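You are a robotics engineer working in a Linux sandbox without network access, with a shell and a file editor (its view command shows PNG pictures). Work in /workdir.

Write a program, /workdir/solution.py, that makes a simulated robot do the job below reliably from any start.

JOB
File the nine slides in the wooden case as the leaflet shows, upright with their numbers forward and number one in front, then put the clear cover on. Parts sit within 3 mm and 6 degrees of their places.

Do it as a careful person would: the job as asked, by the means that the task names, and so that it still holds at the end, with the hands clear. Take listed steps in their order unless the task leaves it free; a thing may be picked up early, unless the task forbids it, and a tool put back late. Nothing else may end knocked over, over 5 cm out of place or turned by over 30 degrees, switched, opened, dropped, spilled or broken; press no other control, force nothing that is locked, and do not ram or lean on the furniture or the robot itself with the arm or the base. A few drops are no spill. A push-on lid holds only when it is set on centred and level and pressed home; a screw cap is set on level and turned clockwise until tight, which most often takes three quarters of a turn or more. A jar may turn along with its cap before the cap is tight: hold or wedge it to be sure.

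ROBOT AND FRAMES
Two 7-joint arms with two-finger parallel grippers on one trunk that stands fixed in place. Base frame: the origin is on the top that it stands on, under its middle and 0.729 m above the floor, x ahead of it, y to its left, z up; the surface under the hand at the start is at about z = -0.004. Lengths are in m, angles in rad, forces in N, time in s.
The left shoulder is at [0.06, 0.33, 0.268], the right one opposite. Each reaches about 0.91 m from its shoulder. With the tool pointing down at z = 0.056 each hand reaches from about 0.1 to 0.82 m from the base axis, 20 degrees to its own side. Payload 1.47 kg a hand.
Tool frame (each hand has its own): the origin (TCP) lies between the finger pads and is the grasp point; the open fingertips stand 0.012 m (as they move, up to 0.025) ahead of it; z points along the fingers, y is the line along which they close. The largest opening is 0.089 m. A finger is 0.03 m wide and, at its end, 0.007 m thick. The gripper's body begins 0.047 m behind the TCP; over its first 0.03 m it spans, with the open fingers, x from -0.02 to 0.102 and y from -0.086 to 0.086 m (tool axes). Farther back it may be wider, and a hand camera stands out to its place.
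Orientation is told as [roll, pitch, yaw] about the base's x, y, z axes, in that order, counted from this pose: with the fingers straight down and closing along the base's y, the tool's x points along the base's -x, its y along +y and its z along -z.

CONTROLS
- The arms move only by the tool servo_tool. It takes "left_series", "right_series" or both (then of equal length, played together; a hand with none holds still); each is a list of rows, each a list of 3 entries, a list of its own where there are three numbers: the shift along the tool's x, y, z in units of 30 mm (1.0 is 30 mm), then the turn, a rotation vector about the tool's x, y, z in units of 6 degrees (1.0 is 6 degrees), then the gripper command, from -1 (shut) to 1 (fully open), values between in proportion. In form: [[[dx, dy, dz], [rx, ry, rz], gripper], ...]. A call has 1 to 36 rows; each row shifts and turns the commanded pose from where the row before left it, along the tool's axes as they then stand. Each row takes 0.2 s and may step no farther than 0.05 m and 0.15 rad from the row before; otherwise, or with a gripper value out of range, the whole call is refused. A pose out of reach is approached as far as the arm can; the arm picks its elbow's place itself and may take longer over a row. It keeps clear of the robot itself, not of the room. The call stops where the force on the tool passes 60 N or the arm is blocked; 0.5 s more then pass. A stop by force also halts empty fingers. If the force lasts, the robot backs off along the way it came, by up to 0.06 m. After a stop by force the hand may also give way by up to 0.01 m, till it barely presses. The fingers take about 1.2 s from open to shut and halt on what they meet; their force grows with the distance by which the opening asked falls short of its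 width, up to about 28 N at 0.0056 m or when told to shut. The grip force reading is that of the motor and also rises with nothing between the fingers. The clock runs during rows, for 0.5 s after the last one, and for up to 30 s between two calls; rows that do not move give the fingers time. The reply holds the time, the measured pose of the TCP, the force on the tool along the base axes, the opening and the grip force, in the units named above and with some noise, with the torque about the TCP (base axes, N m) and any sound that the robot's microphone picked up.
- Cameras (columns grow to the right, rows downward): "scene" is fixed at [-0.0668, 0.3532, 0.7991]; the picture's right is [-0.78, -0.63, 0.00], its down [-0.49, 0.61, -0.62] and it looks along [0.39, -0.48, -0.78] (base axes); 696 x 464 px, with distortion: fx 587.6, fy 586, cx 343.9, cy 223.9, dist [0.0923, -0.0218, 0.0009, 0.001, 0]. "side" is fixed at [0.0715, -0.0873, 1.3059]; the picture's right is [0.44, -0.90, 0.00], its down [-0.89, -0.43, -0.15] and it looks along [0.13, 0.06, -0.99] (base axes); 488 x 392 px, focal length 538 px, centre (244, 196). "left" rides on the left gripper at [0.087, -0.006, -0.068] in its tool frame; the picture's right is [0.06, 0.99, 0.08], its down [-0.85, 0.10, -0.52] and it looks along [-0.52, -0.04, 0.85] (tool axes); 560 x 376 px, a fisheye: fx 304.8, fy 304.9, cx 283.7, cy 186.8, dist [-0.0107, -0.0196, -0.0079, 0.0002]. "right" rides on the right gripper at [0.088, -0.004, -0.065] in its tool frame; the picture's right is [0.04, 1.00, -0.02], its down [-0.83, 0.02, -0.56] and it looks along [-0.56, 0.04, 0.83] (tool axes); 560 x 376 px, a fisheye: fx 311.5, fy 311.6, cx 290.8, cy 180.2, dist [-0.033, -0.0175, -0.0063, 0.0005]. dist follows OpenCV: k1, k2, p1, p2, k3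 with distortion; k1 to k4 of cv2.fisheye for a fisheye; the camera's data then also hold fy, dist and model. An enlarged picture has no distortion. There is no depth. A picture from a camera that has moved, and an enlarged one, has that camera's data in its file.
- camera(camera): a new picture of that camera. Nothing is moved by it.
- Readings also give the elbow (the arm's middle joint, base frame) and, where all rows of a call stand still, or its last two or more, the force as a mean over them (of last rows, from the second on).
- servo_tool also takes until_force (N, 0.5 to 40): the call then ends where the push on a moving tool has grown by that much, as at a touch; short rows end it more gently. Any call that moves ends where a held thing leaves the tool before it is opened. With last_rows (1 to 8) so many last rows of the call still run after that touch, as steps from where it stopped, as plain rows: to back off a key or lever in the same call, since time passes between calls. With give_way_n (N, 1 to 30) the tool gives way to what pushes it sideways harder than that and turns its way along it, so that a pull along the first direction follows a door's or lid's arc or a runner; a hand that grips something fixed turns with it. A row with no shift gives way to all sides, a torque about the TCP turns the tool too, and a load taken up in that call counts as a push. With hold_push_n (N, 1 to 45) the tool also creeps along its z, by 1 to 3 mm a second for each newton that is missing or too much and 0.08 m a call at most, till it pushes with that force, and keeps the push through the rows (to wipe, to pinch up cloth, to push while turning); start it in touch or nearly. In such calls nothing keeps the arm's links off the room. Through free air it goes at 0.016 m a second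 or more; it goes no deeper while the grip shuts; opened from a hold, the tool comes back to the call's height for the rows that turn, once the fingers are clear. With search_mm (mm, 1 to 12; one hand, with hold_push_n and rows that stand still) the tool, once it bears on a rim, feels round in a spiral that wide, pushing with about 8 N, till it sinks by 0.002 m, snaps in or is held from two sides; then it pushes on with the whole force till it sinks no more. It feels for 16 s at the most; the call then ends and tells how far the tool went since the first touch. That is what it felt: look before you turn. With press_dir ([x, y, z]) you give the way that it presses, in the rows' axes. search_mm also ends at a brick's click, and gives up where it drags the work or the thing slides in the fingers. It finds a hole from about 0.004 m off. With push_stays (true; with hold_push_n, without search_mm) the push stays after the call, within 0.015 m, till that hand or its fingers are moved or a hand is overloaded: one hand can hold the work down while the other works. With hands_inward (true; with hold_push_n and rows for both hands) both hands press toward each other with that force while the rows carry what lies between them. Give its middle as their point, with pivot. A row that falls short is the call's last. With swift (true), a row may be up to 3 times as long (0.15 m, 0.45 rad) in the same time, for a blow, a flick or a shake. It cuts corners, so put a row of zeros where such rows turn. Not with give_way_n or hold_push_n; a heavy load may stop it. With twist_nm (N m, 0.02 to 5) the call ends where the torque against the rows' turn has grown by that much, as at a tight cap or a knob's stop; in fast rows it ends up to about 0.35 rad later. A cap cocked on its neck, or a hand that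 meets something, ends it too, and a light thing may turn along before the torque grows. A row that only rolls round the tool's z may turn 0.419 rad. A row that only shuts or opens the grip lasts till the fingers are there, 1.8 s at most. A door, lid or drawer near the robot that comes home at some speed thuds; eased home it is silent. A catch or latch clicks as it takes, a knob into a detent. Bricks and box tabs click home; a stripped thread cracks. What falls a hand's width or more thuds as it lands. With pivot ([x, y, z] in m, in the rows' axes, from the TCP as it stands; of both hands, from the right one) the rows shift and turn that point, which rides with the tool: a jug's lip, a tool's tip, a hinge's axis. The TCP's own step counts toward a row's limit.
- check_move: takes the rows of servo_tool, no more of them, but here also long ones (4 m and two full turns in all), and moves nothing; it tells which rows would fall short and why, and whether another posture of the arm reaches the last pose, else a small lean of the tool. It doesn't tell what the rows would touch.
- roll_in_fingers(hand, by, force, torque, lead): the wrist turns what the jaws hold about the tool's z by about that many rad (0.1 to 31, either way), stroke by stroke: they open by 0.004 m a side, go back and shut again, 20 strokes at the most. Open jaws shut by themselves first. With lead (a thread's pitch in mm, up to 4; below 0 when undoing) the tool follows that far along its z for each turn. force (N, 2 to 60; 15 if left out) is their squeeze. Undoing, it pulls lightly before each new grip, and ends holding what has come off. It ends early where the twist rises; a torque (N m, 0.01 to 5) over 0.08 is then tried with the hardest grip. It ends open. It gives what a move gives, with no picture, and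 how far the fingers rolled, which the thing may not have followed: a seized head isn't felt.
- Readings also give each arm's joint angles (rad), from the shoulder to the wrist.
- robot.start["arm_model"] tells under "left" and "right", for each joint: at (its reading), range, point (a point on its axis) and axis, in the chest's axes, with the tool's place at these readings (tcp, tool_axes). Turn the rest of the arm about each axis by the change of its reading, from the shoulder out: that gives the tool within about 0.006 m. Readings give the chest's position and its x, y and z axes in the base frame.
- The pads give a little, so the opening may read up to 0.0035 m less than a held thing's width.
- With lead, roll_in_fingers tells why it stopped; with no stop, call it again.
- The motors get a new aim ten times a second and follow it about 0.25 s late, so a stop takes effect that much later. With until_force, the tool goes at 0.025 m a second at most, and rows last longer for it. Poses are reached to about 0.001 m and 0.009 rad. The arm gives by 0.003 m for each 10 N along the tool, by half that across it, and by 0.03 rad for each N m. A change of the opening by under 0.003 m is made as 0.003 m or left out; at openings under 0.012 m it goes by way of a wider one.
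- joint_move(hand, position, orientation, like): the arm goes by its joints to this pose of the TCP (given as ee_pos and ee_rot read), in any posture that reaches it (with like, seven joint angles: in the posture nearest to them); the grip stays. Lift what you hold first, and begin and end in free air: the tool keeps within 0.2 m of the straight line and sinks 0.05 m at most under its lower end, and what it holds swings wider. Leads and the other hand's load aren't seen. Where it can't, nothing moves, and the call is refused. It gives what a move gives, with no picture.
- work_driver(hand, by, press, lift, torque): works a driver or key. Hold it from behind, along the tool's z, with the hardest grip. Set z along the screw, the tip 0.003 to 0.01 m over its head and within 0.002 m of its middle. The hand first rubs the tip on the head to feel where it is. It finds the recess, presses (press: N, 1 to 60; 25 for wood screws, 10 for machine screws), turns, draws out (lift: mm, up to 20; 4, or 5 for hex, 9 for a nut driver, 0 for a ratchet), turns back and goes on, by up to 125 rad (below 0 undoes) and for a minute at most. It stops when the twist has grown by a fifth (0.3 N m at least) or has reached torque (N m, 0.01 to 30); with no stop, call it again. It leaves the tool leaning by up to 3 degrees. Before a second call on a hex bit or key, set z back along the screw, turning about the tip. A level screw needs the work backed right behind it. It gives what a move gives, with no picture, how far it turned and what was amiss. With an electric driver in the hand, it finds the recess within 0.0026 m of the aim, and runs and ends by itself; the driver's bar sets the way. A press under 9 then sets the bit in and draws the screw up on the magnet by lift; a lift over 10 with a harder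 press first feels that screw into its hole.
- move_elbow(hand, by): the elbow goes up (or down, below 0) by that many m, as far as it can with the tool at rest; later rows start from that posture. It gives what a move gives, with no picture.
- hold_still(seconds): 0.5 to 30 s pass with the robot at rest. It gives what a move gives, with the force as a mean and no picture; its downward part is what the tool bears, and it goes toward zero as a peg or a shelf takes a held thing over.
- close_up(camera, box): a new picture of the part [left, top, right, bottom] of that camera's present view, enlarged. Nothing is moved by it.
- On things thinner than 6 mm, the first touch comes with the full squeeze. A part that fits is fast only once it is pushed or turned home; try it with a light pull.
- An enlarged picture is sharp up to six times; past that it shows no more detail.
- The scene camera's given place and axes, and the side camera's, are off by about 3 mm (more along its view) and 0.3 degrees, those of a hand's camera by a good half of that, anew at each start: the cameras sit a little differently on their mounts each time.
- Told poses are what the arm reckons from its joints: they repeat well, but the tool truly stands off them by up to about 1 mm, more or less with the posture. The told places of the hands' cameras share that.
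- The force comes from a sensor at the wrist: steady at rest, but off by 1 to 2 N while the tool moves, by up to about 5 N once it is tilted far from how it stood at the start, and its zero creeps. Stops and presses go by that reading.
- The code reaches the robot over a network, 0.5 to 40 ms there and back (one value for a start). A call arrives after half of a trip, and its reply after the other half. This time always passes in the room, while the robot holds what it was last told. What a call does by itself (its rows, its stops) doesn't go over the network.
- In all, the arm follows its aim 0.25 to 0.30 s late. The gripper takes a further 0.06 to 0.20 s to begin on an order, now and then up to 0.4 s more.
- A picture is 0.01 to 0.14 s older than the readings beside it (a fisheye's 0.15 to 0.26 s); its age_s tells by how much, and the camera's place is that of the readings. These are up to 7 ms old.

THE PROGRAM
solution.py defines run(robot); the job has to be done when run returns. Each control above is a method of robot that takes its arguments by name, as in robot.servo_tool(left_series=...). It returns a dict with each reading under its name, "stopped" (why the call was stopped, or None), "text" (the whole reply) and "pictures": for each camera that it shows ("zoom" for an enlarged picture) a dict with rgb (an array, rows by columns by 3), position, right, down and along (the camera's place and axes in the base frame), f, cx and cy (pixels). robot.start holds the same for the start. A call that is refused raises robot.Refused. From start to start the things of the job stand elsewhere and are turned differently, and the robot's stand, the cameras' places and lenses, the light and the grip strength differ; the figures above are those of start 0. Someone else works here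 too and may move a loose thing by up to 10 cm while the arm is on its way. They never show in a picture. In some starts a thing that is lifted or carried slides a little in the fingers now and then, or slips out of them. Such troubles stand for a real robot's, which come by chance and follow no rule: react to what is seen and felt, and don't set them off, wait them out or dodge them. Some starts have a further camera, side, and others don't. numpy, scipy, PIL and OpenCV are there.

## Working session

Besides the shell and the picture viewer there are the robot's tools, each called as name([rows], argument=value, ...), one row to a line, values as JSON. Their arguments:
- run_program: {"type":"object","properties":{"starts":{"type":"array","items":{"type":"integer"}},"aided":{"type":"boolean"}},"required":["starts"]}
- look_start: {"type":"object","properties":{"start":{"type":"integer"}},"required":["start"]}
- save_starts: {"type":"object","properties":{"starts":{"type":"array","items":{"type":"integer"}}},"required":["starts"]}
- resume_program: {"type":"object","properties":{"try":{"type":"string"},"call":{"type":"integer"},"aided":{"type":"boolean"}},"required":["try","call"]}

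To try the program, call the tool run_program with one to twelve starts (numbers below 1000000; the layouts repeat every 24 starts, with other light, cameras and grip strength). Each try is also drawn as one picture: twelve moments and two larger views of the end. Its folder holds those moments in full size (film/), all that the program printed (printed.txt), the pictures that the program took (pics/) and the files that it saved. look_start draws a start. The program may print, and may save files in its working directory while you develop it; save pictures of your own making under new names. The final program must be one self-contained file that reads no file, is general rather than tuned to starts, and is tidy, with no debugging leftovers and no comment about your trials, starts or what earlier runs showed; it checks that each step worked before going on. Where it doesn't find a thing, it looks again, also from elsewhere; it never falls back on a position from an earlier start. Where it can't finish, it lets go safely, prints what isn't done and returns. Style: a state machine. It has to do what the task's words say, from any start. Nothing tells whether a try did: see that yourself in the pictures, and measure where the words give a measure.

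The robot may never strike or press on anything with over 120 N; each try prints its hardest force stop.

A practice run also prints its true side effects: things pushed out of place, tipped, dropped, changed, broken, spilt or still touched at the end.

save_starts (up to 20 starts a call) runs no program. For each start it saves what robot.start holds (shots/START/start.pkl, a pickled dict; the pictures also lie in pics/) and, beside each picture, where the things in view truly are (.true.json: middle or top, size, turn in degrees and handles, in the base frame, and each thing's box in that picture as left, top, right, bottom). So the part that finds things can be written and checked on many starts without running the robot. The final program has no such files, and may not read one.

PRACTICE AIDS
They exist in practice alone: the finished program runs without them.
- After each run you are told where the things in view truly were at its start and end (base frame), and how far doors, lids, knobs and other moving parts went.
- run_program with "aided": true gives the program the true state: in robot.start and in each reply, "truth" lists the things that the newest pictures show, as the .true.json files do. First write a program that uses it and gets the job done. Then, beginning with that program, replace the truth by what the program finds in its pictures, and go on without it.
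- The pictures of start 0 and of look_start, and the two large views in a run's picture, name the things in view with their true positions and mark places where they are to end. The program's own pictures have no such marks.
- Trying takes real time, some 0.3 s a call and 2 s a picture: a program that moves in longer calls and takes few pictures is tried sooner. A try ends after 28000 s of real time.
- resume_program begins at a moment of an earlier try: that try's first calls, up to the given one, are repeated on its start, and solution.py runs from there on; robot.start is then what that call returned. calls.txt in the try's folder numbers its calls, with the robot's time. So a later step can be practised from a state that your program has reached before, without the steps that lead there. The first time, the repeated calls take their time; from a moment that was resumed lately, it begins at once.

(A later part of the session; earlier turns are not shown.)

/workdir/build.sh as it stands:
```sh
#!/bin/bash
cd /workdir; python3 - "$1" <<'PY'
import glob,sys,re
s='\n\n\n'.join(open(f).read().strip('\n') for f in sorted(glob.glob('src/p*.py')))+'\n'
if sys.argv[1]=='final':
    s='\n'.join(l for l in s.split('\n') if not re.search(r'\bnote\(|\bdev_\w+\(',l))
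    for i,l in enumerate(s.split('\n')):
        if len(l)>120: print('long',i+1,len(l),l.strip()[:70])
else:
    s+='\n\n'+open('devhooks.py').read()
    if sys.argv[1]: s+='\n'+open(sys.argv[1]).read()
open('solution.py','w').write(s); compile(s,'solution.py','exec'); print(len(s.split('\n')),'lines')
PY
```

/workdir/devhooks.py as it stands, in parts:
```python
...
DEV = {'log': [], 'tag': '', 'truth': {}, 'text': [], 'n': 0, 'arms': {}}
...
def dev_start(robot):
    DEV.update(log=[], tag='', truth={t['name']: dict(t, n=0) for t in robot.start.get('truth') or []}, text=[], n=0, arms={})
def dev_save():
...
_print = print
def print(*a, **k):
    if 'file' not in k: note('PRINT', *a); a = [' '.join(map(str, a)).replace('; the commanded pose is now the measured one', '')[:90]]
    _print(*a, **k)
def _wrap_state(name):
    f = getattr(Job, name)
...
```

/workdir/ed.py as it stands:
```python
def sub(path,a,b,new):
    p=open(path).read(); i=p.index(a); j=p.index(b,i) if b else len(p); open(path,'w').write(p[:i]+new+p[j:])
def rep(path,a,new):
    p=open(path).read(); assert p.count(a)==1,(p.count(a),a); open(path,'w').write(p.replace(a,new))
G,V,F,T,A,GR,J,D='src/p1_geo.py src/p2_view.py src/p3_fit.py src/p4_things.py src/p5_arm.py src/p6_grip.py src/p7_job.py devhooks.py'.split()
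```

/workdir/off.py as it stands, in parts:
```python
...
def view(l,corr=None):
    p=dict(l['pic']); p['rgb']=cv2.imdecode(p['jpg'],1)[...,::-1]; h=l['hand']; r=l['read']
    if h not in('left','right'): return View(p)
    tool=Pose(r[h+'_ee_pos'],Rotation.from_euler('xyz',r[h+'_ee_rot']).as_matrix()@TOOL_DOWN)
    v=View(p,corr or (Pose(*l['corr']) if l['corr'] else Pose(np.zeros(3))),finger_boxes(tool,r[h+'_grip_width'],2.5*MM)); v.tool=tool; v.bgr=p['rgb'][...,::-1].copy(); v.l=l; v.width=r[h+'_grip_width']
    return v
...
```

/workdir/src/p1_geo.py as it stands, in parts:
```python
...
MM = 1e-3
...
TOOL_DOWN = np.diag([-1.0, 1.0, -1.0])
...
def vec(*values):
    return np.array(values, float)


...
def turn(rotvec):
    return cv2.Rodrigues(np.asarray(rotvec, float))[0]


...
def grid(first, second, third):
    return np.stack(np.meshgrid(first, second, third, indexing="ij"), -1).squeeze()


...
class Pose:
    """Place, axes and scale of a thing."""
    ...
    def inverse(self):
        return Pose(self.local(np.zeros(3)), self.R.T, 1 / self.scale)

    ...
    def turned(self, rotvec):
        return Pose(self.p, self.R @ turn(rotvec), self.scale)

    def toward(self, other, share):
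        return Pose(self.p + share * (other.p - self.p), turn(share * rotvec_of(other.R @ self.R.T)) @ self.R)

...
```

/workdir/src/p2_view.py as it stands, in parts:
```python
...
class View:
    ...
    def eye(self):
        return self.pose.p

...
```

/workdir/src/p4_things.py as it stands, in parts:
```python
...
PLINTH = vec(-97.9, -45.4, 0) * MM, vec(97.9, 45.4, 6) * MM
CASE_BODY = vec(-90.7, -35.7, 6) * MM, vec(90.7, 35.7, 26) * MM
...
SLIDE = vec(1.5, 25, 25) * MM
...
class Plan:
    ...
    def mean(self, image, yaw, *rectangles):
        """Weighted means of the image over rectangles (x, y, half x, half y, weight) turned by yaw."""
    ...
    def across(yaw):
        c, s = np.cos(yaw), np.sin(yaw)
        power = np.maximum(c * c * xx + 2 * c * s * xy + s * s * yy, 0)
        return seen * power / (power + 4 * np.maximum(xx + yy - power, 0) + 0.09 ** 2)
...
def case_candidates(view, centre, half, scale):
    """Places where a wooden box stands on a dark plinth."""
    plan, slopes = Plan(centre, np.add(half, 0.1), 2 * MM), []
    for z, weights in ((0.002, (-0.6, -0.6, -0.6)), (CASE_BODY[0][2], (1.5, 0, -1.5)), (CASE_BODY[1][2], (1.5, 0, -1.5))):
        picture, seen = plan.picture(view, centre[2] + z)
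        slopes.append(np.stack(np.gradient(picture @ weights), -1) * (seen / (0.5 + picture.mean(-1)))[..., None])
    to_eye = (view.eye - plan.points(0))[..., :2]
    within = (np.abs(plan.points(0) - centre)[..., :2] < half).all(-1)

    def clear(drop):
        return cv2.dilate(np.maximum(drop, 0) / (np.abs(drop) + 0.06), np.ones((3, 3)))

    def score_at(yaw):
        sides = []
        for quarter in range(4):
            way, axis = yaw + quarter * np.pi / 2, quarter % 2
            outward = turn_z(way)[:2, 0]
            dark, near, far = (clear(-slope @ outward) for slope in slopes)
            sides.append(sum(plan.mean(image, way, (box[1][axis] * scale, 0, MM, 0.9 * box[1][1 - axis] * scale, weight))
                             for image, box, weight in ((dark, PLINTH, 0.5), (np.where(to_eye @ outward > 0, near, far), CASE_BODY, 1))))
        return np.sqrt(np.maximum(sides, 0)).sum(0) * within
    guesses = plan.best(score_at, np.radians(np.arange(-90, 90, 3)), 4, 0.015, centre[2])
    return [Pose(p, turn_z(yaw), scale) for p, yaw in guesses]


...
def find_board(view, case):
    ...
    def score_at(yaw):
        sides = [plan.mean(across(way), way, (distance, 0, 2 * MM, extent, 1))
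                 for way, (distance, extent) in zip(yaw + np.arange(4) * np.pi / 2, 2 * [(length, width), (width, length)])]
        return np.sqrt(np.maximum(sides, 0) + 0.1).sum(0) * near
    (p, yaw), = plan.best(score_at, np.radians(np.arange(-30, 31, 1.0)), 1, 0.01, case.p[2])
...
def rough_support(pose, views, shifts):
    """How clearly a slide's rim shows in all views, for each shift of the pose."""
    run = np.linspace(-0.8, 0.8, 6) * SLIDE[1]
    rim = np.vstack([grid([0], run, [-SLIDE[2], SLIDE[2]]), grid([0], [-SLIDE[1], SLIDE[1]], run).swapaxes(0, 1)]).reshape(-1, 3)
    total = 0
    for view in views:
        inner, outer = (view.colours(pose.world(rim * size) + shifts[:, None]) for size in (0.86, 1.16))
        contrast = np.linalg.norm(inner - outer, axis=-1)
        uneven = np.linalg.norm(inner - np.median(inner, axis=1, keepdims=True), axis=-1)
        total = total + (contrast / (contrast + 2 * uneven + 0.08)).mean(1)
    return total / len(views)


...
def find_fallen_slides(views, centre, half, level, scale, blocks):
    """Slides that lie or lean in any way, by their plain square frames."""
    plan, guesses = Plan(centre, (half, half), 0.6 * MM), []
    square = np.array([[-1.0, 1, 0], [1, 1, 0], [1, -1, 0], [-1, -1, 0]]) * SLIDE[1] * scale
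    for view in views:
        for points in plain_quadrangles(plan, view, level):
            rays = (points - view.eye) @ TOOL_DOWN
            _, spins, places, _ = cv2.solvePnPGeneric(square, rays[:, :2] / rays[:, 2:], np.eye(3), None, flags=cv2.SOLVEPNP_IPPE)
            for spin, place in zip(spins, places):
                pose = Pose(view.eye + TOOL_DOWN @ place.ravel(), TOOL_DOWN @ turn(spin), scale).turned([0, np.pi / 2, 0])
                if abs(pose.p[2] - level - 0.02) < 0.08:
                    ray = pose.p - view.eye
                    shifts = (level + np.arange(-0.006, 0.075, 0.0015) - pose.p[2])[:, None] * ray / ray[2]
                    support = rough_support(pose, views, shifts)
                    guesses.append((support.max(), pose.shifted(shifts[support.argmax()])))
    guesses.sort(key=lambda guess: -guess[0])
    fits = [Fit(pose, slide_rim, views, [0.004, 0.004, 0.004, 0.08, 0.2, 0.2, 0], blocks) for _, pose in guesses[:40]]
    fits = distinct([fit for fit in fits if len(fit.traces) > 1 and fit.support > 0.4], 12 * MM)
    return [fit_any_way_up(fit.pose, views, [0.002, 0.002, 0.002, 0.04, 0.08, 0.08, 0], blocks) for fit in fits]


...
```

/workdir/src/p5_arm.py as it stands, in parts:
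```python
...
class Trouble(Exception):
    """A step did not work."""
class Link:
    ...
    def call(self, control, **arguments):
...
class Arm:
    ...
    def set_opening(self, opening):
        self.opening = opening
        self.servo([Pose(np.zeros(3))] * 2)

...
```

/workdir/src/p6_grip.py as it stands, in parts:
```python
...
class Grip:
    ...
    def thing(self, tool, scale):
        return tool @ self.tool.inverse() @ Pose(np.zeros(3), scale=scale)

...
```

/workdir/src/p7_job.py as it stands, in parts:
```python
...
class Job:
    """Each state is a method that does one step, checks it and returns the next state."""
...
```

```bash
cd /workdir && cat > e2.py <<'E'
from ed import *
rep(T,'''    for z, weights in ((0.002, (-0.6, -0.6, -0.6)), (CASE_BODY[0][2], (1.5, 0, -1.5)), (CASE_BODY[1][2], (1.5, 0, -1.5))):
''','''    darkness, warmth = (-0.6, -0.6, -0.6), (1.5, 0, -1.5)
    for z, weights in ((0.002, darkness), (CASE_BODY[0][2], warmth), (CASE_BODY[1][2], warmth)):
''')
sub(T,"            sides.append(sum(plan.mean(image, way,","        return np.sqrt(np.maximum(sides, 0)).sum(0) * within",'''            wood = np.where(to_eye @ outward > 0, near, far)
            parts = (dark, PLINTH[1] * scale, 0.5), (wood, CASE_BODY[1] * scale, 1)
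            sides.append(sum(plan.mean(image, way, (size[axis], 0, MM, 0.9 * size[1 - axis], weight))
                             for image, size, weight in parts))
''')
sub(T,"        sides = [plan.mean(across(way), way, (distance, 0, 2 * MM, extent, 1))","        return np.sqrt(np.maximum(sides, 0) + 0.1)",'''        ways = yaw + np.arange(4) * np.pi / 2
        sides = [plan.mean(across(way), way, (distance, 0, 2 * MM, extent, 1))
                 for way, (distance, extent) in zip(ways, 2 * [(length, width), (width, length)])]
''')
rep(T,'''    rim = np.vstack([grid([0], run, [-SLIDE[2], SLIDE[2]]), grid([0], [-SLIDE[1], SLIDE[1]], run).swapaxes(0, 1)]).reshape(-1, 3)
''','''    ends = vec(-1, 1) * SLIDE[1]
    rim = np.vstack([grid([0], run, ends).reshape(-1, 3), grid([0], ends, run).reshape(-1, 3)])
''')
sub(T,"            _, spins, places, _ = cv2.solvePnPGeneric","                if abs(pose.p[2] - level - 0.02) < 0.08:",'''            _, spins, places, _ = cv2.solvePnPGeneric(square, rays[:, :2] / rays[:, 2:], np.eye(3), None,
                                                      flags=cv2.SOLVEPNP_IPPE)
            for spin, place in zip(spins, places):
                pose = Pose(view.eye, TOOL_DOWN) @ Pose(place.ravel(), turn(spin), scale).turned([0, np.pi / 2, 0])
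''')
E
python3 e2.py; sed -n '/^def find_cover/,/^def calibrate_camera/p' src/p4_things.py | head -3; grep -n "cover" runs/013_start1/notes.txt | sed -n 1,60p | cut -c1-170 | tail -32
```

```text
def find_cover(views, centre, half, level, scale):
    """The clear cover, by its dark knob."""
    plan = Plan(centre, (half, half), 1.5 * MM)
17:[40] cover 0.366 err(-33.3 198.8 1.1 | -84.8) tilt 0.0/0
29:[74] cover 0.89 err(0.0 0.4 0.2 | 0.0) tilt 0.0/0
86:[172] == recover  t=231 left
115:[202] cover 0.407 err(54.4 115.4 3.7 | -87.5) tilt 0.0/0
223:[446] == recover  t=591 left
231:[461] == take_cover  t=610 left
236:[478] == put_cover  t=634 right
246:[488] == recover  t=643 right
248:[503] cover 0.853 err(0.4 -0.0 0.4 | 0.1) tilt 0.0/0
249:[503] == take_cover  t=666 right
254:[518] == put_cover  t=684 right
268:[539] == recover  t=702 right
269:[540] == put_cover  t=704 right
283:[561] == recover  t=720 right
284:[562] == put_cover  t=722 right
286:[563] PRINT put_cover: stopped in row 7 (right hand): the held thing left the tool; the commanded pose is now the measured one
287:[563] == recover  t=724 right
289:[580] cover 0.407 err(40.7 -111.9 -4.8 | 81.6) tilt 0.0/170
291:[593] cover 0.225 err(33.4 -86.2 -9.9 | -35.1) tilt 0.0/170
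293:[608] cover 0.257 err(33.3 -127.0 -9.2 | 3.5) tilt 0.0/170
295:[623] cover 0.411 err(-82.7 -118.3 -1.5 | 81.4) tilt 0.0/170
297:[636] cover 0.133 err(122.5 134.5 -2.1 | 86.6) tilt 0.0/170
299:[651] cover 0.126 err(65.5 -490.6 -2.8 | 48.5) tilt 0.0/170
301:[666] cover 0.394 err(9.0 -100.7 -7.4 | 82.0) tilt 0.0/170
303:[681] cover 0.431 err(9.1 -116.3 -5.3 | 81.4) tilt 0.0/170
305:[696] cover 0.4 err(40.2 -102.8 -5.6 | 81.9) tilt 0.0/170
309:[711] cover 0.453 err(37.6 -114.8 -12.6 | 81.6) tilt 0.0/170
311:[713] PRINT Not done: the cover is not on the case.
```

```bash
cd /workdir && cat > inject.py <<'E'
# ======== practice only: lets go on the way to the case ========
DEV_LIMIT = 1900
INJ = {'slide': 0.7, 'cover': 1.0}
_go = Job.go
def _dropping_go(self, goal):
    if self.grip and DEV['tag'] in ('insert_slide', 'put_cover'):
        if not hasattr(self, '_rng'):
            self._rng, self._done = np.random.default_rng(int(abs(self.case.p[0]) * 1e7)), set()
        key = 'cover' if self.thing is self.cover else self.thing.number
        if key not in self._done:
            self._done.add(key)
            if self._rng.random() < INJ['cover' if key == 'cover' else 'slide']:
                arm, f = self.arm, self._rng.uniform(0.1, 1)
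                start = arm.pose; end = Pose(start.p + f * (goal.p - start.p), start.R)
                n = int(np.linalg.norm(end.p - start.p) / 0.035) + 2
                step = start.inverse() @ start.toward(end, 1 / n)
                g = lambda o: float(2 * o / arm.FULL_OPENING - 1)
                rows = [[(step.p / 0.03).tolist(), [0, 0, 0], g(0 if i < n - 1 else self.grip.width + 0.004)] for i in range(n)]
                self.link.call('servo_tool', **{arm.name + '_series': rows + [[[0, 0, 0], [0, 0, 0], g(self.grip.width + 0.004)]] * 3})
                arm.set_opening(0)
                raise Trouble('INJ %s %.1f' % (key, f))
    return _go(self, goal)
Job.go = _dropping_go
E
./build.sh inject.py
```

```text
1801 lines
```

run_program(starts=[25,32,33,47,10,21], aided=true)

```text
start 25: the program ran to its end; ended at 1694 s after 1117 calls; force stops 0; side effects: none; picture: runs/019_start25/film.png
truly, at the start (base frame, m): wooden slide case middle [0.296, -0.029, 0.02], turned -88.0 degrees; red lecture slide middle [0.282, 0.057, 0.026], turned -86.0 degrees; yellow lecture slide middle [0.304, 0.149, 0.026], turned -100.0 degrees; blue lecture slide middle [0.315, -0.247, 0.026], turned 87.0 degrees; white lecture slide middle [0.338, 0.165, 0.026], turned 93.0 degrees; green lecture slide middle [0.373, 0.076, 0.026], turned 98.0 degrees; orange lecture slide middle [0.239, 0.13, 0.026], turned -80.0 degrees; black lecture slide middle [0.238, 0.068, 0.026], turned 91.0 degrees; pink lecture slide middle [0.261, -0.239, 0.026], turned -86.0 degrees; teal lecture slide middle [0.37, -0.244, 0.026], turned 92.0 degrees; clear slide cover middle [0.306, -0.137, 0.028], turned 89.0 degrees; pocket diary middle [0.456, 0.29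, 0.004], turned -162.0 degrees; lecture slide leaflet middle [0.533, -0.083, 0.129], turned -95.0 degrees; disc player play key middle [0.601, 0.209, 0.037], slid to -0.0 (shut 0.0, open 0.002); black folder middle [0.573, -0.46, 0.22], turned -90.0 degrees; blue folder middle [0.577, -0.465, 0.248], turned -89.0 degrees
truly, at the end (base frame, m): wooden slide case middle [0.301, -0.024, 0.02], turned -86.0 degrees; red lecture slide middle [0.232, -0.029, 0.037], turned -86.0 degrees; yellow lecture slide middle [0.249, -0.028, 0.037], turned -86.0 degrees; blue lecture slide middle [0.266, -0.026, 0.037], turned -86.0 degrees; white lecture slide middle [0.284, -0.025, 0.037], turned -86.0 degrees; green lecture slide middle [0.301, -0.025, 0.037], turned -86.0 degrees; orange lecture slide middle [0.318, -0.024, 0.037], turned -86.0 degrees; black lecture slide middle [0.336, -0.022, 0.037], turned -86.0 degrees; pink lecture slide middle [0.353, -0.021, 0.037], turned -86.0 degrees; teal lecture slide middle [0.371, -0.02, 0.037], turned -86.0 degrees; clear slide cover middle [0.308, -0.145, 0.029], turned -85.0 degrees; blue folder middle [0.577, -0.465, 0.248], turned -89.0 degrees; stack of papers middle [0.577, -0.463, 0.233], turned -90.0 degrees; black folder middle [0.573, -0.46, 0.22], turned -90.0 degrees; stack of papers middle [0.571, -0.464, 0.206], turned -91.0 degrees; black folder middle [0.58, -0.462, 0.193], turned -90.0 degrees
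truly, parts that move: disc player play key slides from 0 (shut) to 2 (open) mm: -0 at the start, -0 to -0 on the way, -0 at the end; radio aerial turns from 0 (shut) to 115 (open) degrees: -0 at the start, -0 to -0 on the way, -0 at the end; radio tuning dial turns from 0 (shut) to 280 (open) degrees: 35 at the start, 35 to 35 on the way, 35 at the end
insert_slide: INJ 9 0.3
read_slide: no grip reaches it
take_slide: it is no longer where it was
insert_slide: INJ 8 0.8
take_slide: the fingers did not get hold of it
take_slide: the fingers did not get hold of it
take_slide: the fingers did not get hold of it
insert_slide: INJ 7 0.3
insert_slide: INJ 5 1.0
insert_slide: INJ 2 0.2
insert_slide: INJ 1 0.5
put_cover: INJ cover 0.6
take_cover: it is no longer where it was
Not done: the cover is not on the case.
filed [9, 8, 7, 6, 5, 4, 3, 2, 1] covered False calls 1117

start 32: the program ran to its end; ended at 2109 s after 1289 calls; force stops 0; side effects: none; picture: runs/019_start32/film.png
truly, at the start (base frame, m): wooden slide case middle [0.291, -0.024, 0.017], turned -87.0 degrees; red lecture slide middle [0.294, 0.159, 0.024], turned 91.0 degrees; yellow lecture slide middle [0.321, -0.238, 0.024], turned -81.0 degrees; blue lecture slide middle [0.367, 0.078, 0.024], turned 86.0 degrees; white lecture slide middle [0.232, 0.145, 0.024], turned -92.0 degrees; green lecture slide middle [0.301, 0.062, 0.024], turned -90.0 degrees; orange lecture slide middle [0.349, 0.155, 0.024], turned 93.0 degrees; black lecture slide middle [0.235, 0.073, 0.024], turned 81.0 degrees; pink lecture slide middle [0.343, -0.249, 0.024], turned -104.0 degrees; teal lecture slide middle [0.22, -0.235, 0.024], turned 84.0 degrees; clear slide cover middle [0.297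, -0.155, 0.026], turned 97.0 degrees; blue folder middle [0.585, -0.43, 0.246], turned -87.0 degrees; stack of papers middle [0.586, -0.427, 0.231], turned -88.0 degrees; black folder middle [0.587, -0.425, 0.218], turned -88.0 degrees; stack of papers middle [0.586, -0.426, 0.205], turned -89.0 degrees; black folder middle [0.585, -0.425, 0.192], turned -89.0 degrees
truly, at the end (base frame, m): wooden slide case middle [0.291, -0.025, 0.017], turned -88.0 degrees; red lecture slide middle [0.295, 0.159, 0.024], turned 91.0 degrees; yellow lecture slide middle [0.234, 0.073, 0.024], turned 93.0 degrees; blue lecture slide middle [0.258, -0.026, 0.034], turned -88.0 degrees; white lecture slide middle [0.275, -0.025, 0.034], turned -88.0 degrees; green lecture slide middle [0.291, -0.024, 0.034], turned -88.0 degrees; orange lecture slide middle [0.309, -0.023, 0.034], turned -88.0 degrees; black lecture slide middle [0.325, -0.023, 0.034], turned -87.0 degrees; pink lecture slide middle [0.342, -0.022, 0.034], turned -88.0 degrees; teal lecture slide middle [0.359, -0.022, 0.034], turned -88.0 degrees; clear slide cover middle [0.297, -0.155, 0.026], turned 97.0 degrees; blue folder middle [0.585, -0.43, 0.246], turned -87.0 degrees; stack of papers middle [0.586, -0.427, 0.231], turned -88.0 degrees; black folder middle [0.587, -0.425, 0.218], turned -88.0 degrees; stack of papers middle [0.586, -0.426, 0.205], turned -89.0 degrees; black folder middle [0.585, -0.425, 0.192], turned -89.0 degrees
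truly, parts that move: radio aerial tip slides from 0 (shut) to 170 (open) mm: 0 at the start, 0 to 0 on the way, 0 at the end; radio aerial turns from 0 (shut) to 115 (open) degrees: -0 at the start, -0 to -0 on the way, -0 at the end; disc player play key slides from 0 (shut) to 2 (open) mm: -0 at the start, -0 to -0 on the way, -0 at the end; radio tuning dial turns from 0 (shut) to 280 (open) degrees: 35 at the start, 35 to 35 on the way, 35 at the end
insert_slide: INJ 9 0.2
insert_slide: INJ 8 0.7
take_slide: the fingers did not get hold of it
insert_slide: INJ 7 0.5
take_slide: the fingers did not get hold of it
insert_slide: INJ 6 0.2
take_slide: the fingers did not get hold of it
insert_slide: INJ 3 0.9
insert_slide: INJ 2 0.9
hand_over: the other hand cannot take the slide
hand_over: the other hand cannot take the slide
hand_over: the other hand cannot take the slide
hand_over: the other hand cannot take the slide
hand_over: the other hand cannot take the slide
hand_over: the other hand cannot take the slide
hand_over: the other hand cannot take the slide
hand_over: the other hand cannot take the slide
hand_over: the other hand cannot take the slide
hand_over: the other hand cannot take the slide
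hand_over: the other hand cannot take the slide
hand_over: the other hand cannot take the slide
hand_over: the other hand cannot take the slide
hand_over: the other hand cannot take the slide
hand_over: the other hand cannot take the slide
hand_over: the other hand cannot take the slide
hand_over: the other hand cannot take the slide
hand_over: the other hand cannot take the slide
Not done: these slides are not filed: 1 2
Not done: the cover is not on the case.
filed [9, 8, 5, 7, 6, 4, 3] covered False calls 1289

start 33: the program ran to its end; ended at 1851 s after 983 calls; force stops 0; side effects: none; picture: runs/019_start33/film.png
truly, at the start (base frame, m): wooden slide case middle [0.302, 0.025, 0.023], turned -85.0 degrees; red lecture slide middle [0.36, 0.132, 0.03], turned 95.0 degrees; yellow lecture slide middle [0.225, 0.119, 0.03], turned -85.0 degrees; blue lecture slide middle [0.352, 0.213, 0.03], turned 95.0 degrees; white lecture slide middle [0.292, 0.126, 0.03], turned -85.0 degrees; green lecture slide middle [0.237, -0.213, 0.03], turned -80.0 degrees; orange lecture slide middle [0.206, 0.197, 0.03], turned 90.0 degrees; black lecture slide middle [0.285, 0.207, 0.03], turned -85.0 degrees; pink lecture slide middle [0.342, -0.184, 0.03], turned -99.0 degrees; teal lecture slide middle [0.39, -0.186, 0.03], turned -85.0 degrees; clear slide cover middle [0.313, -0.094, 0.032], turned 95.0 degrees; lecture slide leaflet middle [0.572, -0.018, 0.132], turned -84.0 degrees; pocket diary middle [0.346, 0.347, 0.007], turned -64.0 degrees; disc player play key middle [0.575, 0.269, 0.04], slid to -0.0 (shut 0.0, open 0.002); slide sorting board middle [0.304, 0.001, 0.008], turned -85.0 degrees; folded glasses middle [0.612,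 0.393, 0.062], turned -55.0 degrees
truly, at the end (base frame, m): wooden slide case middle [0.301, 0.024, 0.023], turned -85.0 degrees; red lecture slide middle [0.359, 0.132, 0.03], turned 95.0 degrees; yellow lecture slide middle [0.225, 0.12, 0.03], turned -85.0 degrees; blue lecture slide middle [0.352, 0.213, 0.03], turned 95.0 degrees; white lecture slide middle [0.293, 0.126, 0.03], turned -85.0 degrees; green lecture slide middle [0.237, -0.213, 0.03], turned -80.0 degrees; orange lecture slide middle [0.318, 0.026, 0.04], turned 96.0 degrees; black lecture slide middle [0.336, 0.028, 0.04], turned -84.0 degrees; pink lecture slide middle [0.353, 0.03, 0.04], turned -85.0 degrees; teal lecture slide middle [0.37, 0.031, 0.04], turned -85.0 degrees; clear slide cover middle [0.313, -0.094, 0.032], turned 95.0 degrees; blue folder middle [0.622, -0.404, 0.248], turned -83.0 degrees; stack of papers middle [0.622, -0.401, 0.235], turned -84.0 degrees; black folder middle [0.623, -0.399, 0.222], turned -84.0 degrees; stack of papers middle [0.622, -0.401, 0.209], turned -86.0 degrees; black folder middle [0.622, -0.399, 0.196], turned -85.0 degrees
truly, parts that move: disc player play key slides from 0 (shut) to 2 (open) mm: -0 at the start, -0 to -0 on the way, -0 at the end; radio aerial tip slides from 0 (shut) to 170 (open) mm: 0 at the start, 0 to 0 on the way, 0 at the end; radio aerial turns from 0 (shut) to 115 (open) degrees: -0 at the start, -0 to -0 on the way, -0 at the end
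insert_slide: INJ 9 0.2
take_slide: stopped in row 5 (right hand): the held thing left the tool
insert_slide: INJ 7 0.7
insert_slide: INJ 6 0.6
check_slide: slide 6 does not stand in its slot
hand_over: the other hand cannot take the slide
hand_over: the other hand cannot take the slide
hand_over: the other hand cannot take the slide
hand_over: the other hand cannot take the slide
hand_over: the other hand cannot take the slide
hand_over: the other hand cannot take the slide
hand_over: the other hand cannot take the slide
hand_over: the other hand cannot take the slide
hand_over: the other hand cannot take the slide
hand_over: the other hand cannot take the slide
hand_over: the other hand cannot take the slide
hand_over: the other hand cannot take the slide
hand_over: the other hand cannot take the slide
hand_over: the other hand cannot take the slide
hand_over: the other hand cannot take the slide
hand_over: the other hand cannot take the slide
hand_over: the other hand cannot take the slide
hand_over: the other hand cannot take the slide
hand_over: the other hand cannot take the slide
hand_over: the other hand cannot take the slide
hand_over: the other hand cannot take the slide
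hand_over: the other hand cannot take the slide
hand_over: the other hand cannot take the slide
hand_over: the other hand cannot take the slide
hand_over: the other hand cannot take the slide
hand_over: the other hand cannot take the slide
Not done: these slides are not filed: 1 2 3 4 5 6
Not done: the cover is not on the case.
filed [9, 8, 7] covered False calls 983

start 47: the program ran to its end; ended at 1200 s after 823 calls; force stops 0; side effects: none; picture: runs/019_start47/film.png
truly, at the start (base frame, m): wooden slide case middle [0.295, 0.039, 0.021], turned -85.0 degrees; red lecture slide middle [0.21, 0.2, 0.027], turned -85.0 degrees; yellow lecture slide middle [0.313, -0.187, 0.027], turned -85.0 degrees; blue lecture slide middle [0.343, 0.213, 0.027], turned 95.0 degrees; white lecture slide middle [0.276, 0.206, 0.027], turned -85.0 degrees; green lecture slide middle [0.23, -0.203, 0.027], turned -85.0 degrees; orange lecture slide middle [0.364, 0.135, 0.027], turned -84.0 degrees; black lecture slide middle [0.392, -0.18, 0.027], turned 100.0 degrees; pink lecture slide middle [0.284, 0.127, 0.027], turned 95.0 degrees; teal lecture slide middle [0.217, 0.12, 0.027], turned -85.0 degrees; clear slide cover middle [0.297, -0.104, 0.029], turned 99.0 degrees; lecture slide leaflet middle [0.536, -0.021, 0.13], turned -86.0 degrees; slide sorting board middle [0.295, 0.003, 0.006], turned -85.0 degrees; stack of papers middle [0.609, -0.373, 0.242], turned -86.0 degrees; blue folder middle [0.613, -0.376, 0.255], turned -85.0 degrees; black folder middle [0.613, -0.371, 0.229], turned -85.0 degrees
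truly, at the end (base frame, m): wooden slide case middle [0.295, 0.04, 0.021], turned -85.0 degrees; red lecture slide middle [0.227, 0.033, 0.038], turned -85.0 degrees; yellow lecture slide middle [0.243, 0.035, 0.038], turned -84.0 degrees; blue lecture slide middle [0.26, 0.037, 0.038], turned -85.0 degrees; white lecture slide middle [0.277, 0.038, 0.038], turned -85.0 degrees; green lecture slide middle [0.295, 0.04, 0.038], turned -85.0 degrees; orange lecture slide middle [0.312, 0.042, 0.038], turned -85.0 degrees; black lecture slide middle [0.329, 0.043, 0.038], turned -85.0 degrees; pink lecture slide middle [0.346, 0.044, 0.038], turned -84.0 degrees; teal lecture slide middle [0.363, 0.047, 0.038], turned -84.0 degrees; clear slide cover middle [0.295, 0.04, 0.054], turned 96.0 degrees; blue folder middle [0.613, -0.376, 0.255], turned -85.0 degrees; stack of papers middle [0.609, -0.373, 0.242], turned -86.0 degrees; black folder middle [0.613, -0.371, 0.229], turned -85.0 degrees; stack of papers middle [0.61, -0.374, 0.216], turned -86.0 degrees; black folder middle [0.613, -0.372, 0.203], turned -86.0 degrees
truly, parts that move: radio aerial tip slides from 0 (shut) to 170 (open) mm: 0 at the start, 0 to 0 on the way, 0 at the end; disc player play key slides from 0 (shut) to 2 (open) mm: -0 at the start, -0 to -0 on the way, -0 at the end; radio aerial turns from 0 (shut) to 115 (open) degrees: -0 at the start, -0 to -0 on the way, -0 at the end
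insert_slide: INJ 9 0.5
check_slide: slide 9 does not stand in its slot
insert_slide: INJ 7 0.7
insert_slide: INJ 3 0.3
insert_slide: INJ 2 0.4
insert_slide: INJ 1 0.1
take_slide: the fingers did not get hold of it
put_cover: INJ cover 0.5
filed [9, 8, 7, 6, 5, 4, 3, 2, 1] covered True calls 823

start 10: the program ran to its end; ended at 1740 s after 1034 calls; force stops 0; side effects: none; picture: runs/019_start10/film.png
truly, at the start (base frame, m): wooden slide case middle [0.29, -0.081, 0.021], turned -96.0 degrees; red lecture slide middle [0.251, -0.311, 0.028], turned 85.0 degrees; yellow lecture slide middle [0.317, -0.283, 0.028], turned -82.0 degrees; blue lecture slide middle [0.249, 0.023, 0.028], turned -95.0 degrees; white lecture slide middle [0.362, 0.093, 0.028], turned 90.0 degrees; green lecture slide middle [0.285, 0.103, 0.028], turned -105.0 degrees; orange lecture slide middle [0.313, 0.031, 0.028], turned -91.0 degrees; black lecture slide middle [0.218, -0.291, 0.028], turned 85.0 degrees; pink lecture slide middle [0.256, 0.098, 0.028], turned 83.0 degrees; teal lecture slide middle [0.366, 0.011, 0.028], turned 84.0 degrees; clear slide cover middle [0.288, -0.198, 0.03], turned 99.0 degrees; lecture slide leaflet middle [0.531, -0.169, 0.131], turned -93.0 degrees; blue folder middle [0.541, -0.547, 0.259], turned -95.0 degrees; stack of papers middle [0.541, -0.545, 0.246], turned -95.0 degrees; black folder middle [0.543, -0.543, 0.233], turned -96.0 degrees; stack of papers middle [0.541, -0.544, 0.219], turned -97.0 degrees
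truly, at the end (base frame, m): wooden slide case middle [0.29, -0.081, 0.021], turned -96.0 degrees; red lecture slide middle [0.222, -0.074, 0.039], turned -96.0 degrees; yellow lecture slide middle [0.239, -0.075, 0.039], turned -96.0 degrees; blue lecture slide middle [0.256, -0.078, 0.039], turned -96.0 degrees; white lecture slide middle [0.273, -0.08, 0.039], turned -96.0 degrees; green lecture slide middle [0.29, -0.08, 0.039], turned -96.0 degrees; orange lecture slide middle [0.307, -0.083, 0.039], turned -96.0 degrees; black lecture slide middle [0.324, -0.084, 0.039], turned -96.0 degrees; pink lecture slide middle [0.34, -0.086, 0.039], turned -96.0 degrees; teal lecture slide middle [0.358, -0.088, 0.039], turned -96.0 degrees; clear slide cover middle [0.277, -0.234, 0.031], turned -101.0 degrees; blue folder middle [0.541, -0.547, 0.259], turned -95.0 degrees; stack of papers middle [0.541, -0.545, 0.246], turned -95.0 degrees; black folder middle [0.543, -0.543, 0.233], turned -96.0 degrees; stack of papers middle [0.541, -0.544, 0.219], turned -97.0 degrees; black folder middle [0.541, -0.543, 0.206], turned -96.0 degrees
truly, parts that move: radio aerial tip slides from 0 (shut) to 170 (open) mm: 0 at the start, 0 to 0 on the way, 0 at the end; radio aerial turns from 0 (shut) to 115 (open) degrees: -0 at the start, -0 to -0 on the way, -0 at the end; disc player play key slides from 0 (shut) to 2 (open) mm: -0 at the start, -0 to -0 on the way, -0 at the end; radio tuning dial turns from 0 (shut) to 280 (open) degrees: 35 at the start, 35 to 35 on the way, 35 at the end
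insert_slide: INJ 6 0.7
insert_slide: INJ 5 0.1
insert_slide: INJ 4 1.0
insert_slide: INJ 3 0.5
hand_over: the other hand cannot take the slide
hand_over: the other hand cannot take the slide
hand_over: the other hand cannot take the slide
hand_over: the other hand cannot take the slide
hand_over: the other hand cannot take the slide
hand_over: the other hand cannot take the slide
hand_over: the other hand cannot take the slide
hand_over: the other hand cannot take the slide
hand_over: the other hand cannot take the slide
hand_over: the other hand cannot take the slide
hand_over: the other hand cannot take the slide
hand_over: the other hand cannot take the slide
put_cover: INJ cover 0.6
Not done: the cover is not on the case.
filed [9, 8, 7, 6, 5, 4, 3, 2, 1] covered False calls 1034

start 21: the program ran to its end; ended at 743 s after 511 calls; force stops 0; side effects: wj slide green is still touched; picture: runs/019_start21/film.png
truly, at the start (base frame, m): wooden slide case middle [0.262, 0.107, 0.015], turned -83.0 degrees; red lecture slide middle [0.294, 0.281, 0.021], turned -71.0 degrees; yellow lecture slide middle [0.375, -0.092, 0.021], turned -65.0 degrees; blue lecture slide middle [0.187, 0.192, 0.021], turned -84.0 degrees; white lecture slide middle [0.303, 0.208, 0.021], turned -94.0 degrees; green lecture slide middle [0.259, 0.288, 0.021], turned -90.0 degrees; orange lecture slide middle [0.241, 0.205, 0.021], turned 97.0 degrees; black lecture slide middle [0.196, 0.27, 0.021], turned -88.0 degrees; pink lecture slide middle [0.277, -0.135, 0.021], turned 92.0 degrees; teal lecture slide middle [0.219, -0.126, 0.021], turned 96.0 degrees; clear slide cover middle [0.278, -0.012, 0.023], turned 84.0 degrees; lecture slide leaflet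 middle [0.515, 0.093, 0.124], turned -90.0 degrees; disc player play key middle [0.537, 0.386, 0.031], slid to -0.0 (shut 0.0, open 0.002); blue folder middle [0.601, -0.283, 0.243], turned -83.0 degrees; stack of papers middle [0.6, -0.282, 0.229], turned -83.0 degrees; black folder middle [0.597, -0.28, 0.215], turned -83.0 degrees
truly, at the end (base frame, m): wooden slide case middle [0.262, 0.107, 0.015], turned -83.0 degrees; red lecture slide middle [0.315, 0.285, 0.009], turned -83.0 degrees; yellow lecture slide middle [0.375, -0.092, 0.021], turned -65.0 degrees; blue lecture slide middle [0.187, 0.192, 0.021], turned -84.0 degrees; white lecture slide middle [0.303, 0.208, 0.021], turned -94.0 degrees; green lecture slide middle [0.439, -0.32, 0.39], turned -90.0 degrees; orange lecture slide middle [0.241, 0.205, 0.021], turned 97.0 degrees; black lecture slide middle [0.239, 0.272, 0.009], turned 6.0 degrees; pink lecture slide middle [0.314, 0.114, 0.032], turned -83.0 degrees; teal lecture slide middle [0.331, 0.116, 0.032], turned -83.0 degrees; clear slide cover middle [0.278, -0.012, 0.023], turned 84.0 degrees; blue folder middle [0.601, -0.283, 0.243], turned -83.0 degrees; stack of papers middle [0.6, -0.282, 0.229], turned -83.0 degrees; black folder middle [0.597, -0.28, 0.215], turned -83.0 degrees; stack of papers middle [0.6, -0.281, 0.202], turned -84.0 degrees; stack of papers middle [0.6, -0.283, 0.144], turned -84.0 degrees
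truly, parts that move: disc player play key slides from 0 (shut) to 2 (open) mm: -0 at the start, -0 to -0 on the way, -0 at the end
insert_slide: INJ 9 0.7
insert_slide: INJ 8 0.4
insert_slide: INJ 7 0.3
insert_slide: joint_move was refused: it found no way there; nothing moved
insert_slide: joint_move was refused: it found no way there; nothing moved
put_back: joint_move was refused: it found no way there; nothing moved
put_back: joint_move was refused: it found no way there; nothing moved
put_back: joint_move was refused: it found no way there; nothing moved
put_back: joint_move was refused: it found no way there; nothing moved
put_back: joint_move was refused: it found no way there; nothing moved
put_back: joint_move was refused: it found no way there; nothing moved
put_back: joint_move was refused: it found no way there; nothing moved
put_back: joint_move was refused: it found no way there; nothing moved
put_back: joint_move was refused: it found no way there; nothing moved
put_back: joint_move was refused: it found no way there; nothing moved
put_back: joint_move was refused: it found no way there; nothing moved
put_back: joint_move was refused: it found no way there; nothing moved
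put_back: joint_move was refused: it found no way there; nothing moved
put_back: joint_move was refused: it found no way there; nothing moved
put_back: joint_move was refused: it found no way there; nothing moved
put_back: joint_move was refused: it found no way there; nothing moved
put_back: joint_move was refused: it found no way there; nothing moved
put_back: joint_move was refused: it found no way there; nothing moved
put_back: joint_move was refused: it found no way there; nothing moved
put_back: joint_move was refused: it found no way there; nothing moved
put_back: joint_move was refused: it found no way there; nothing moved
put_back: joint_move was refused: it found no way there; nothing moved
put_back: joint_move was refused: it found no way there; nothing moved
put_back: joint_move was refused: it found no way there; nothing moved
put_back: joint_move was refused: it found no way there; nothing moved
put_back: joint_move was refused: it found no way there; nothing moved
Not done: these slides are not filed: 1 2 3 4 5 6 7
Not done: the cover is not on the case.
filed [9, 8] covered False calls 511
```

```bash
cd /workdir && cat > f.sh <<'E'
#!/bin/bash
grep -v "\] case \|== check\|\] views\|\] cover 0\| no$" | awk '/\] plan /{p=$0; next} {if(p){print p; p=""} print}' | sed 's/; the commanded pose.*//; s/the force on the tool changed by as much as was asked/touch/; s/stopped: servo_tool stopped/stop/; s/  */ /g' | cut -c1-${W:-140}
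E
chmod +x f.sh; python3 - <<'E'
from ed import *
rep(D,"    _print(*a, **k)\n","    if 'file' in k or (a[0] not in DEV.setdefault('said', []) and 'INJ' not in a[0]): _print(*a, **k)\n    if 'file' not in k: DEV['said'].append(a[0])\n")
rep(D,"DEV.update(log=[],","DEV.update(said=[], log=[],")
E
echo "## 32"; grep -A62 "INJ 2" runs/019_start32/notes.txt | ./f.sh; echo "## 33"; grep -A100 "INJ 6" runs/019_start33/notes.txt | ./f.sh
```

```text
## 32
[766] PRINT insert_slide: INJ 2 0.9
[766] == recover t=1149 right
[768] == survey t=1151 right [ 0.25 -0.04 -0. ]
[781] slide 0.79 0.782 seen 0.962 yellow(-0.0 0.2 -1.3 | 179.6) tilt 180/180 OK
[781] slide 0.592 0.469 seen 1.0 orange(-7.6 -1.1 26.2 | 177.5) tilt 94/0 OK
[781] slide 0.55 0.423 seen 0.876 white(-6.1 1.5 26.1 | -179.6) tilt 16/3 OK
[781] == read_slide t=1171 right
[781] plan left 0.646 room 7.839 140.571 w 0.047 [ 5.71 0. 31.3 ] lean 0.032 yaw 0.05
[786] fit [0.45] 0.279 seen 0.73 white(-4.5 -2.4 24.6 | -179.9) tilt 16/3
[786] == read_slide t=1186 left
[786] plan left 0.711 room 3.845 110.492 w 0.047 [-22.05 0. 0. ] lean 0.075 yaw 0.035
[789] fit [0.57] 0.252 seen 1.0 orange(-8.1 -3.9 26.1 | 178.5) tilt 94/0
[789] label 1 [0.5 0.37]
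[792] fit [0.58, 0.44] 0.166 seen 1.0 orange(-8.0 -3.7 25.8 | 169.4) tilt 94/0
[792] label 4 [0.31 0.3 ]
[792] == read_slide t=1193 left
[792] plan left -0.04 room 31.573 140.859 w 0.003 [ 0. -0. -29.99] lean 0.006 yaw 1.634
[795] fit [0.8] 0.781 seen 0.908 yellow(0.3 0.0 -0.2 | 179.8) tilt 0/180
[795] label 1 [0.23 0.15]
[798] fit [0.76, 0.7] 0.65 seen 0.764 yellow(0.4 0.1 -0.3 | 179.9) tilt 180/180
[798] == take_slide t=1203 left
[798] plan left 1.161 room 31.561 141.183 w 0.003 [ 0. -0. -29.99] lean 0.007 yaw 1.639
[809] fit [0.69, 0.79, 0.78] 0.738 seen 0.933 yellow(0.1 0.3 -0.5 | 180.0) tilt 180/180
[813] at grip [-0.29 -0.48 -0.36] [-2.28 -4.66 -0.6 ] 0.669
[814] shut 0.003
[815] == insert_slide t=1225 left
[815] == hand_over t=1225 left
[815] PRINT hand_over: the other hand cannot take the slide
[815] == recover t=1225 left
[817] == insert_slide t=1235 left
[817] == hand_over t=1235 left
[817] PRINT hand_over: the other hand cannot take the slide
[817] == recover t=1235 left
[819] == put_back t=1244 left
[821] stop in row 22 (left hand): touch
[824] == survey t=1254 left [0.23 0.07 0. ]
[837] slide 0.699 0.641 seen 1.0 yellow(0.7 0.1 -0.8 | 0.2) tilt 179/180 OK
[837] slide 0.695 0.615 seen 1.0 red(-0.2 -0.1 -1.7 | 179.8) OK
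## 33
[377] PRINT insert_slide: INJ 6 0.6
[377] == recover t=557 left
[379] == survey t=558 left [0.27 0.1 0.01]
[392] slide 0.699 0.62 seen 1.0 blue(-0.9 0.9 0.8 | -179.7) OK
[392] slide 0.676 0.642 seen 1.0 orange(0.2 0.6 0.1 | 174.1) tilt 78/75 OK
[392] slide 0.655 0.64 seen 1.0 yellow(-0.8 -0.4 0.8 | 0.5) OK
[392] slide 0.61 0.577 seen 1.0 red(0.2 0.9 -1.7 | -179.9) tilt 2/0 OK
[392] slide 0.56 0.406 seen 0.574 black(5.5 -1.7 13.5 | -179.3) tilt 179/0 OK
[392] == read_slide t=578 left
[392] plan left 0.468 room 5.021 89.639 w 0.003 [ 0. -0. -42.8] lean 0.025 yaw 1.671
[395] fit [0.57] 0.403 seen 0.466 black(7.8 -3.6 16.3 | -179.4) tilt 89/0
[395] label 7 [0.46 0.4 ]
[398] fit [0.5, 0.58] 0.369 seen 0.569 black(7.9 -3.8 15.3 | -179.5) tilt 178/0
[398] label 1 [0.2 0.12]
[398] == read_slide t=594 left
[398] plan left 0.697 room 8.788 71.504 w 0.049 [-21.08 0. 5.65] lean 0.061 yaw -3.041
[401] fit [0.61] 0.58 seen 1.0 orange(2.2 0.2 2.2 | 172.9) tilt 101/75
[404] fit [0.58, 0.49] 0.502 seen 1.0 orange(2.0 0.2 1.7 | -1.7) tilt 101/75
[404] == take_slide t=602 left
[404] plan left 1.913 room 10.771 69.607 w 0.049 [21.08 -0. -5.65] lean 0.072 yaw -3.041
[413] fit [0.49, 0.52, 0.51] 0.415 seen 1.0 orange(0.5 0.1 0.4 | 0.6) tilt 104/75
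[417] at grip [-0.24 -0.07 3.65] [ 1.89 -3.19 -8.17] -3.571
[418] shut 0.049
[419] == insert_slide t=624 left
[419] == hand_over t=624 left
[419] meeting [0.33 0.02 0.14] 0.003 [ 0. 0. 30.8] [ 0.55 -0.25 -0.02 2.74 1.5 0.75 0.86] [ 1.42 -0.27 -0.73 2.67 1.5 0.51 -0.67]
[427] fit [0.64, 0.76] 0.682 seen 0.649 orange(-1.2 -0.5 1.1 | -178.7) tilt 53/126
[431] at grip [ 0.47 -0.61 -0.3 ] [-2.93 -3.58 -3.48] 0.832
[432] shut 0.003
[434] == insert_slide t=646 right
[441] held hover w 0.0033 orange(-0.8 1.2 0.9 | 179.7) tilt 0/179
[444] in [ -0. -0.07 -13.21] [ 0.7 1.8 -0.5] 13.218
[450] check 0.75 0.688 [ 0.52 -0.98 0.94] orange(-1.3 -0.6 2.4 | -179.3) tilt 1/180
[455] check 0.762 0.678 [0.45 0.49 1.95] orange(-1.6 0.8 3.4 | -179.2) tilt 1/180
[458] check 0.9 0.878 [0.72 0.77 0.81] orange(-1.3 1.1 2.3 | -179.3) tilt 1/180
[458] PRINT check_slide: slide 6 does not stand in its slot
[458] == recover t=683 right
[461] == survey t=688 left [0.32 0.03 0.01]
[474] slide 0.695 0.619 seen 0.693 orange(-0.6 -0.3 1.0 | -179.3) tilt 180/180 OK
[474] slide 0.643 0.583 seen 1.0 red(-0.5 0.6 -1.5 | -179.5) OK
[474] slide 0.631 0.613 seen 1.0 yellow(-1.2 -0.4 0.2 | -179.5) OK
[474] == read_slide t=708 left
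[474] plan left 0.635 room 2.7 101.84 w 0.049 [ 0. -0. -31.82] lean 0.007 yaw 0.1
[477] fit [0.76] 0.727 seen 0.77 orange(-0.5 -0.1 1.2 | -179.3) tilt 179/180
[477] label 6 [0.9 0.74]
[477] == take_slide t=718 left
[477] plan left 1.818 room 2.914 101.625 w 0.049 [ 0. -0. -31.82] lean 0.009 yaw 0.099
[486] fit [0.74, 0.73, 0.72] 0.683 seen 0.782 orange(-0.5 0.0 0.9 | -179.4) tilt 179/180
[490] at grip [ 0.26 -0.11 -0.36] [ 2.52 -1.79 4.18] 0.457
[491] shut 0.049
[492] == insert_slide t=738 left
[492] == hand_over t=738 left
[492] PRINT hand_over: the other hand cannot take the slide
[492] == recover t=738 left
[494] == insert_slide t=753 left
[494] == hand_over t=753 left
[494] PRINT hand_over: the other hand cannot take the slide
[494] == recover t=753 left
[496] == put_back t=768 left
[498] stop in row 14 (left hand): touch
[499] stop in row 14 (left hand): touch
[500] stop in row 3 (left hand): touch
[502] == survey t=779 left [0.32 0.03 0.01]
[515] slide 0.711 0.646 seen 0.727 orange(0.1 -0.5 1.4 | -179.5) tilt 179/179 OK
[515] slide 0.632 0.602 seen 1.0 yellow(-1.0 -0.5 0.6 | -179.6) OK
[515] slide 0.605 0.555 seen 1.0 red(-0.6 0.3 0.0 | -179.5) OK
[515] slide 0.481 0.349 seen 1.0 white(0.7 -2.0 1.2 | 0.5) tilt 2/4 OK
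[515] == read_slide t=799 left
```

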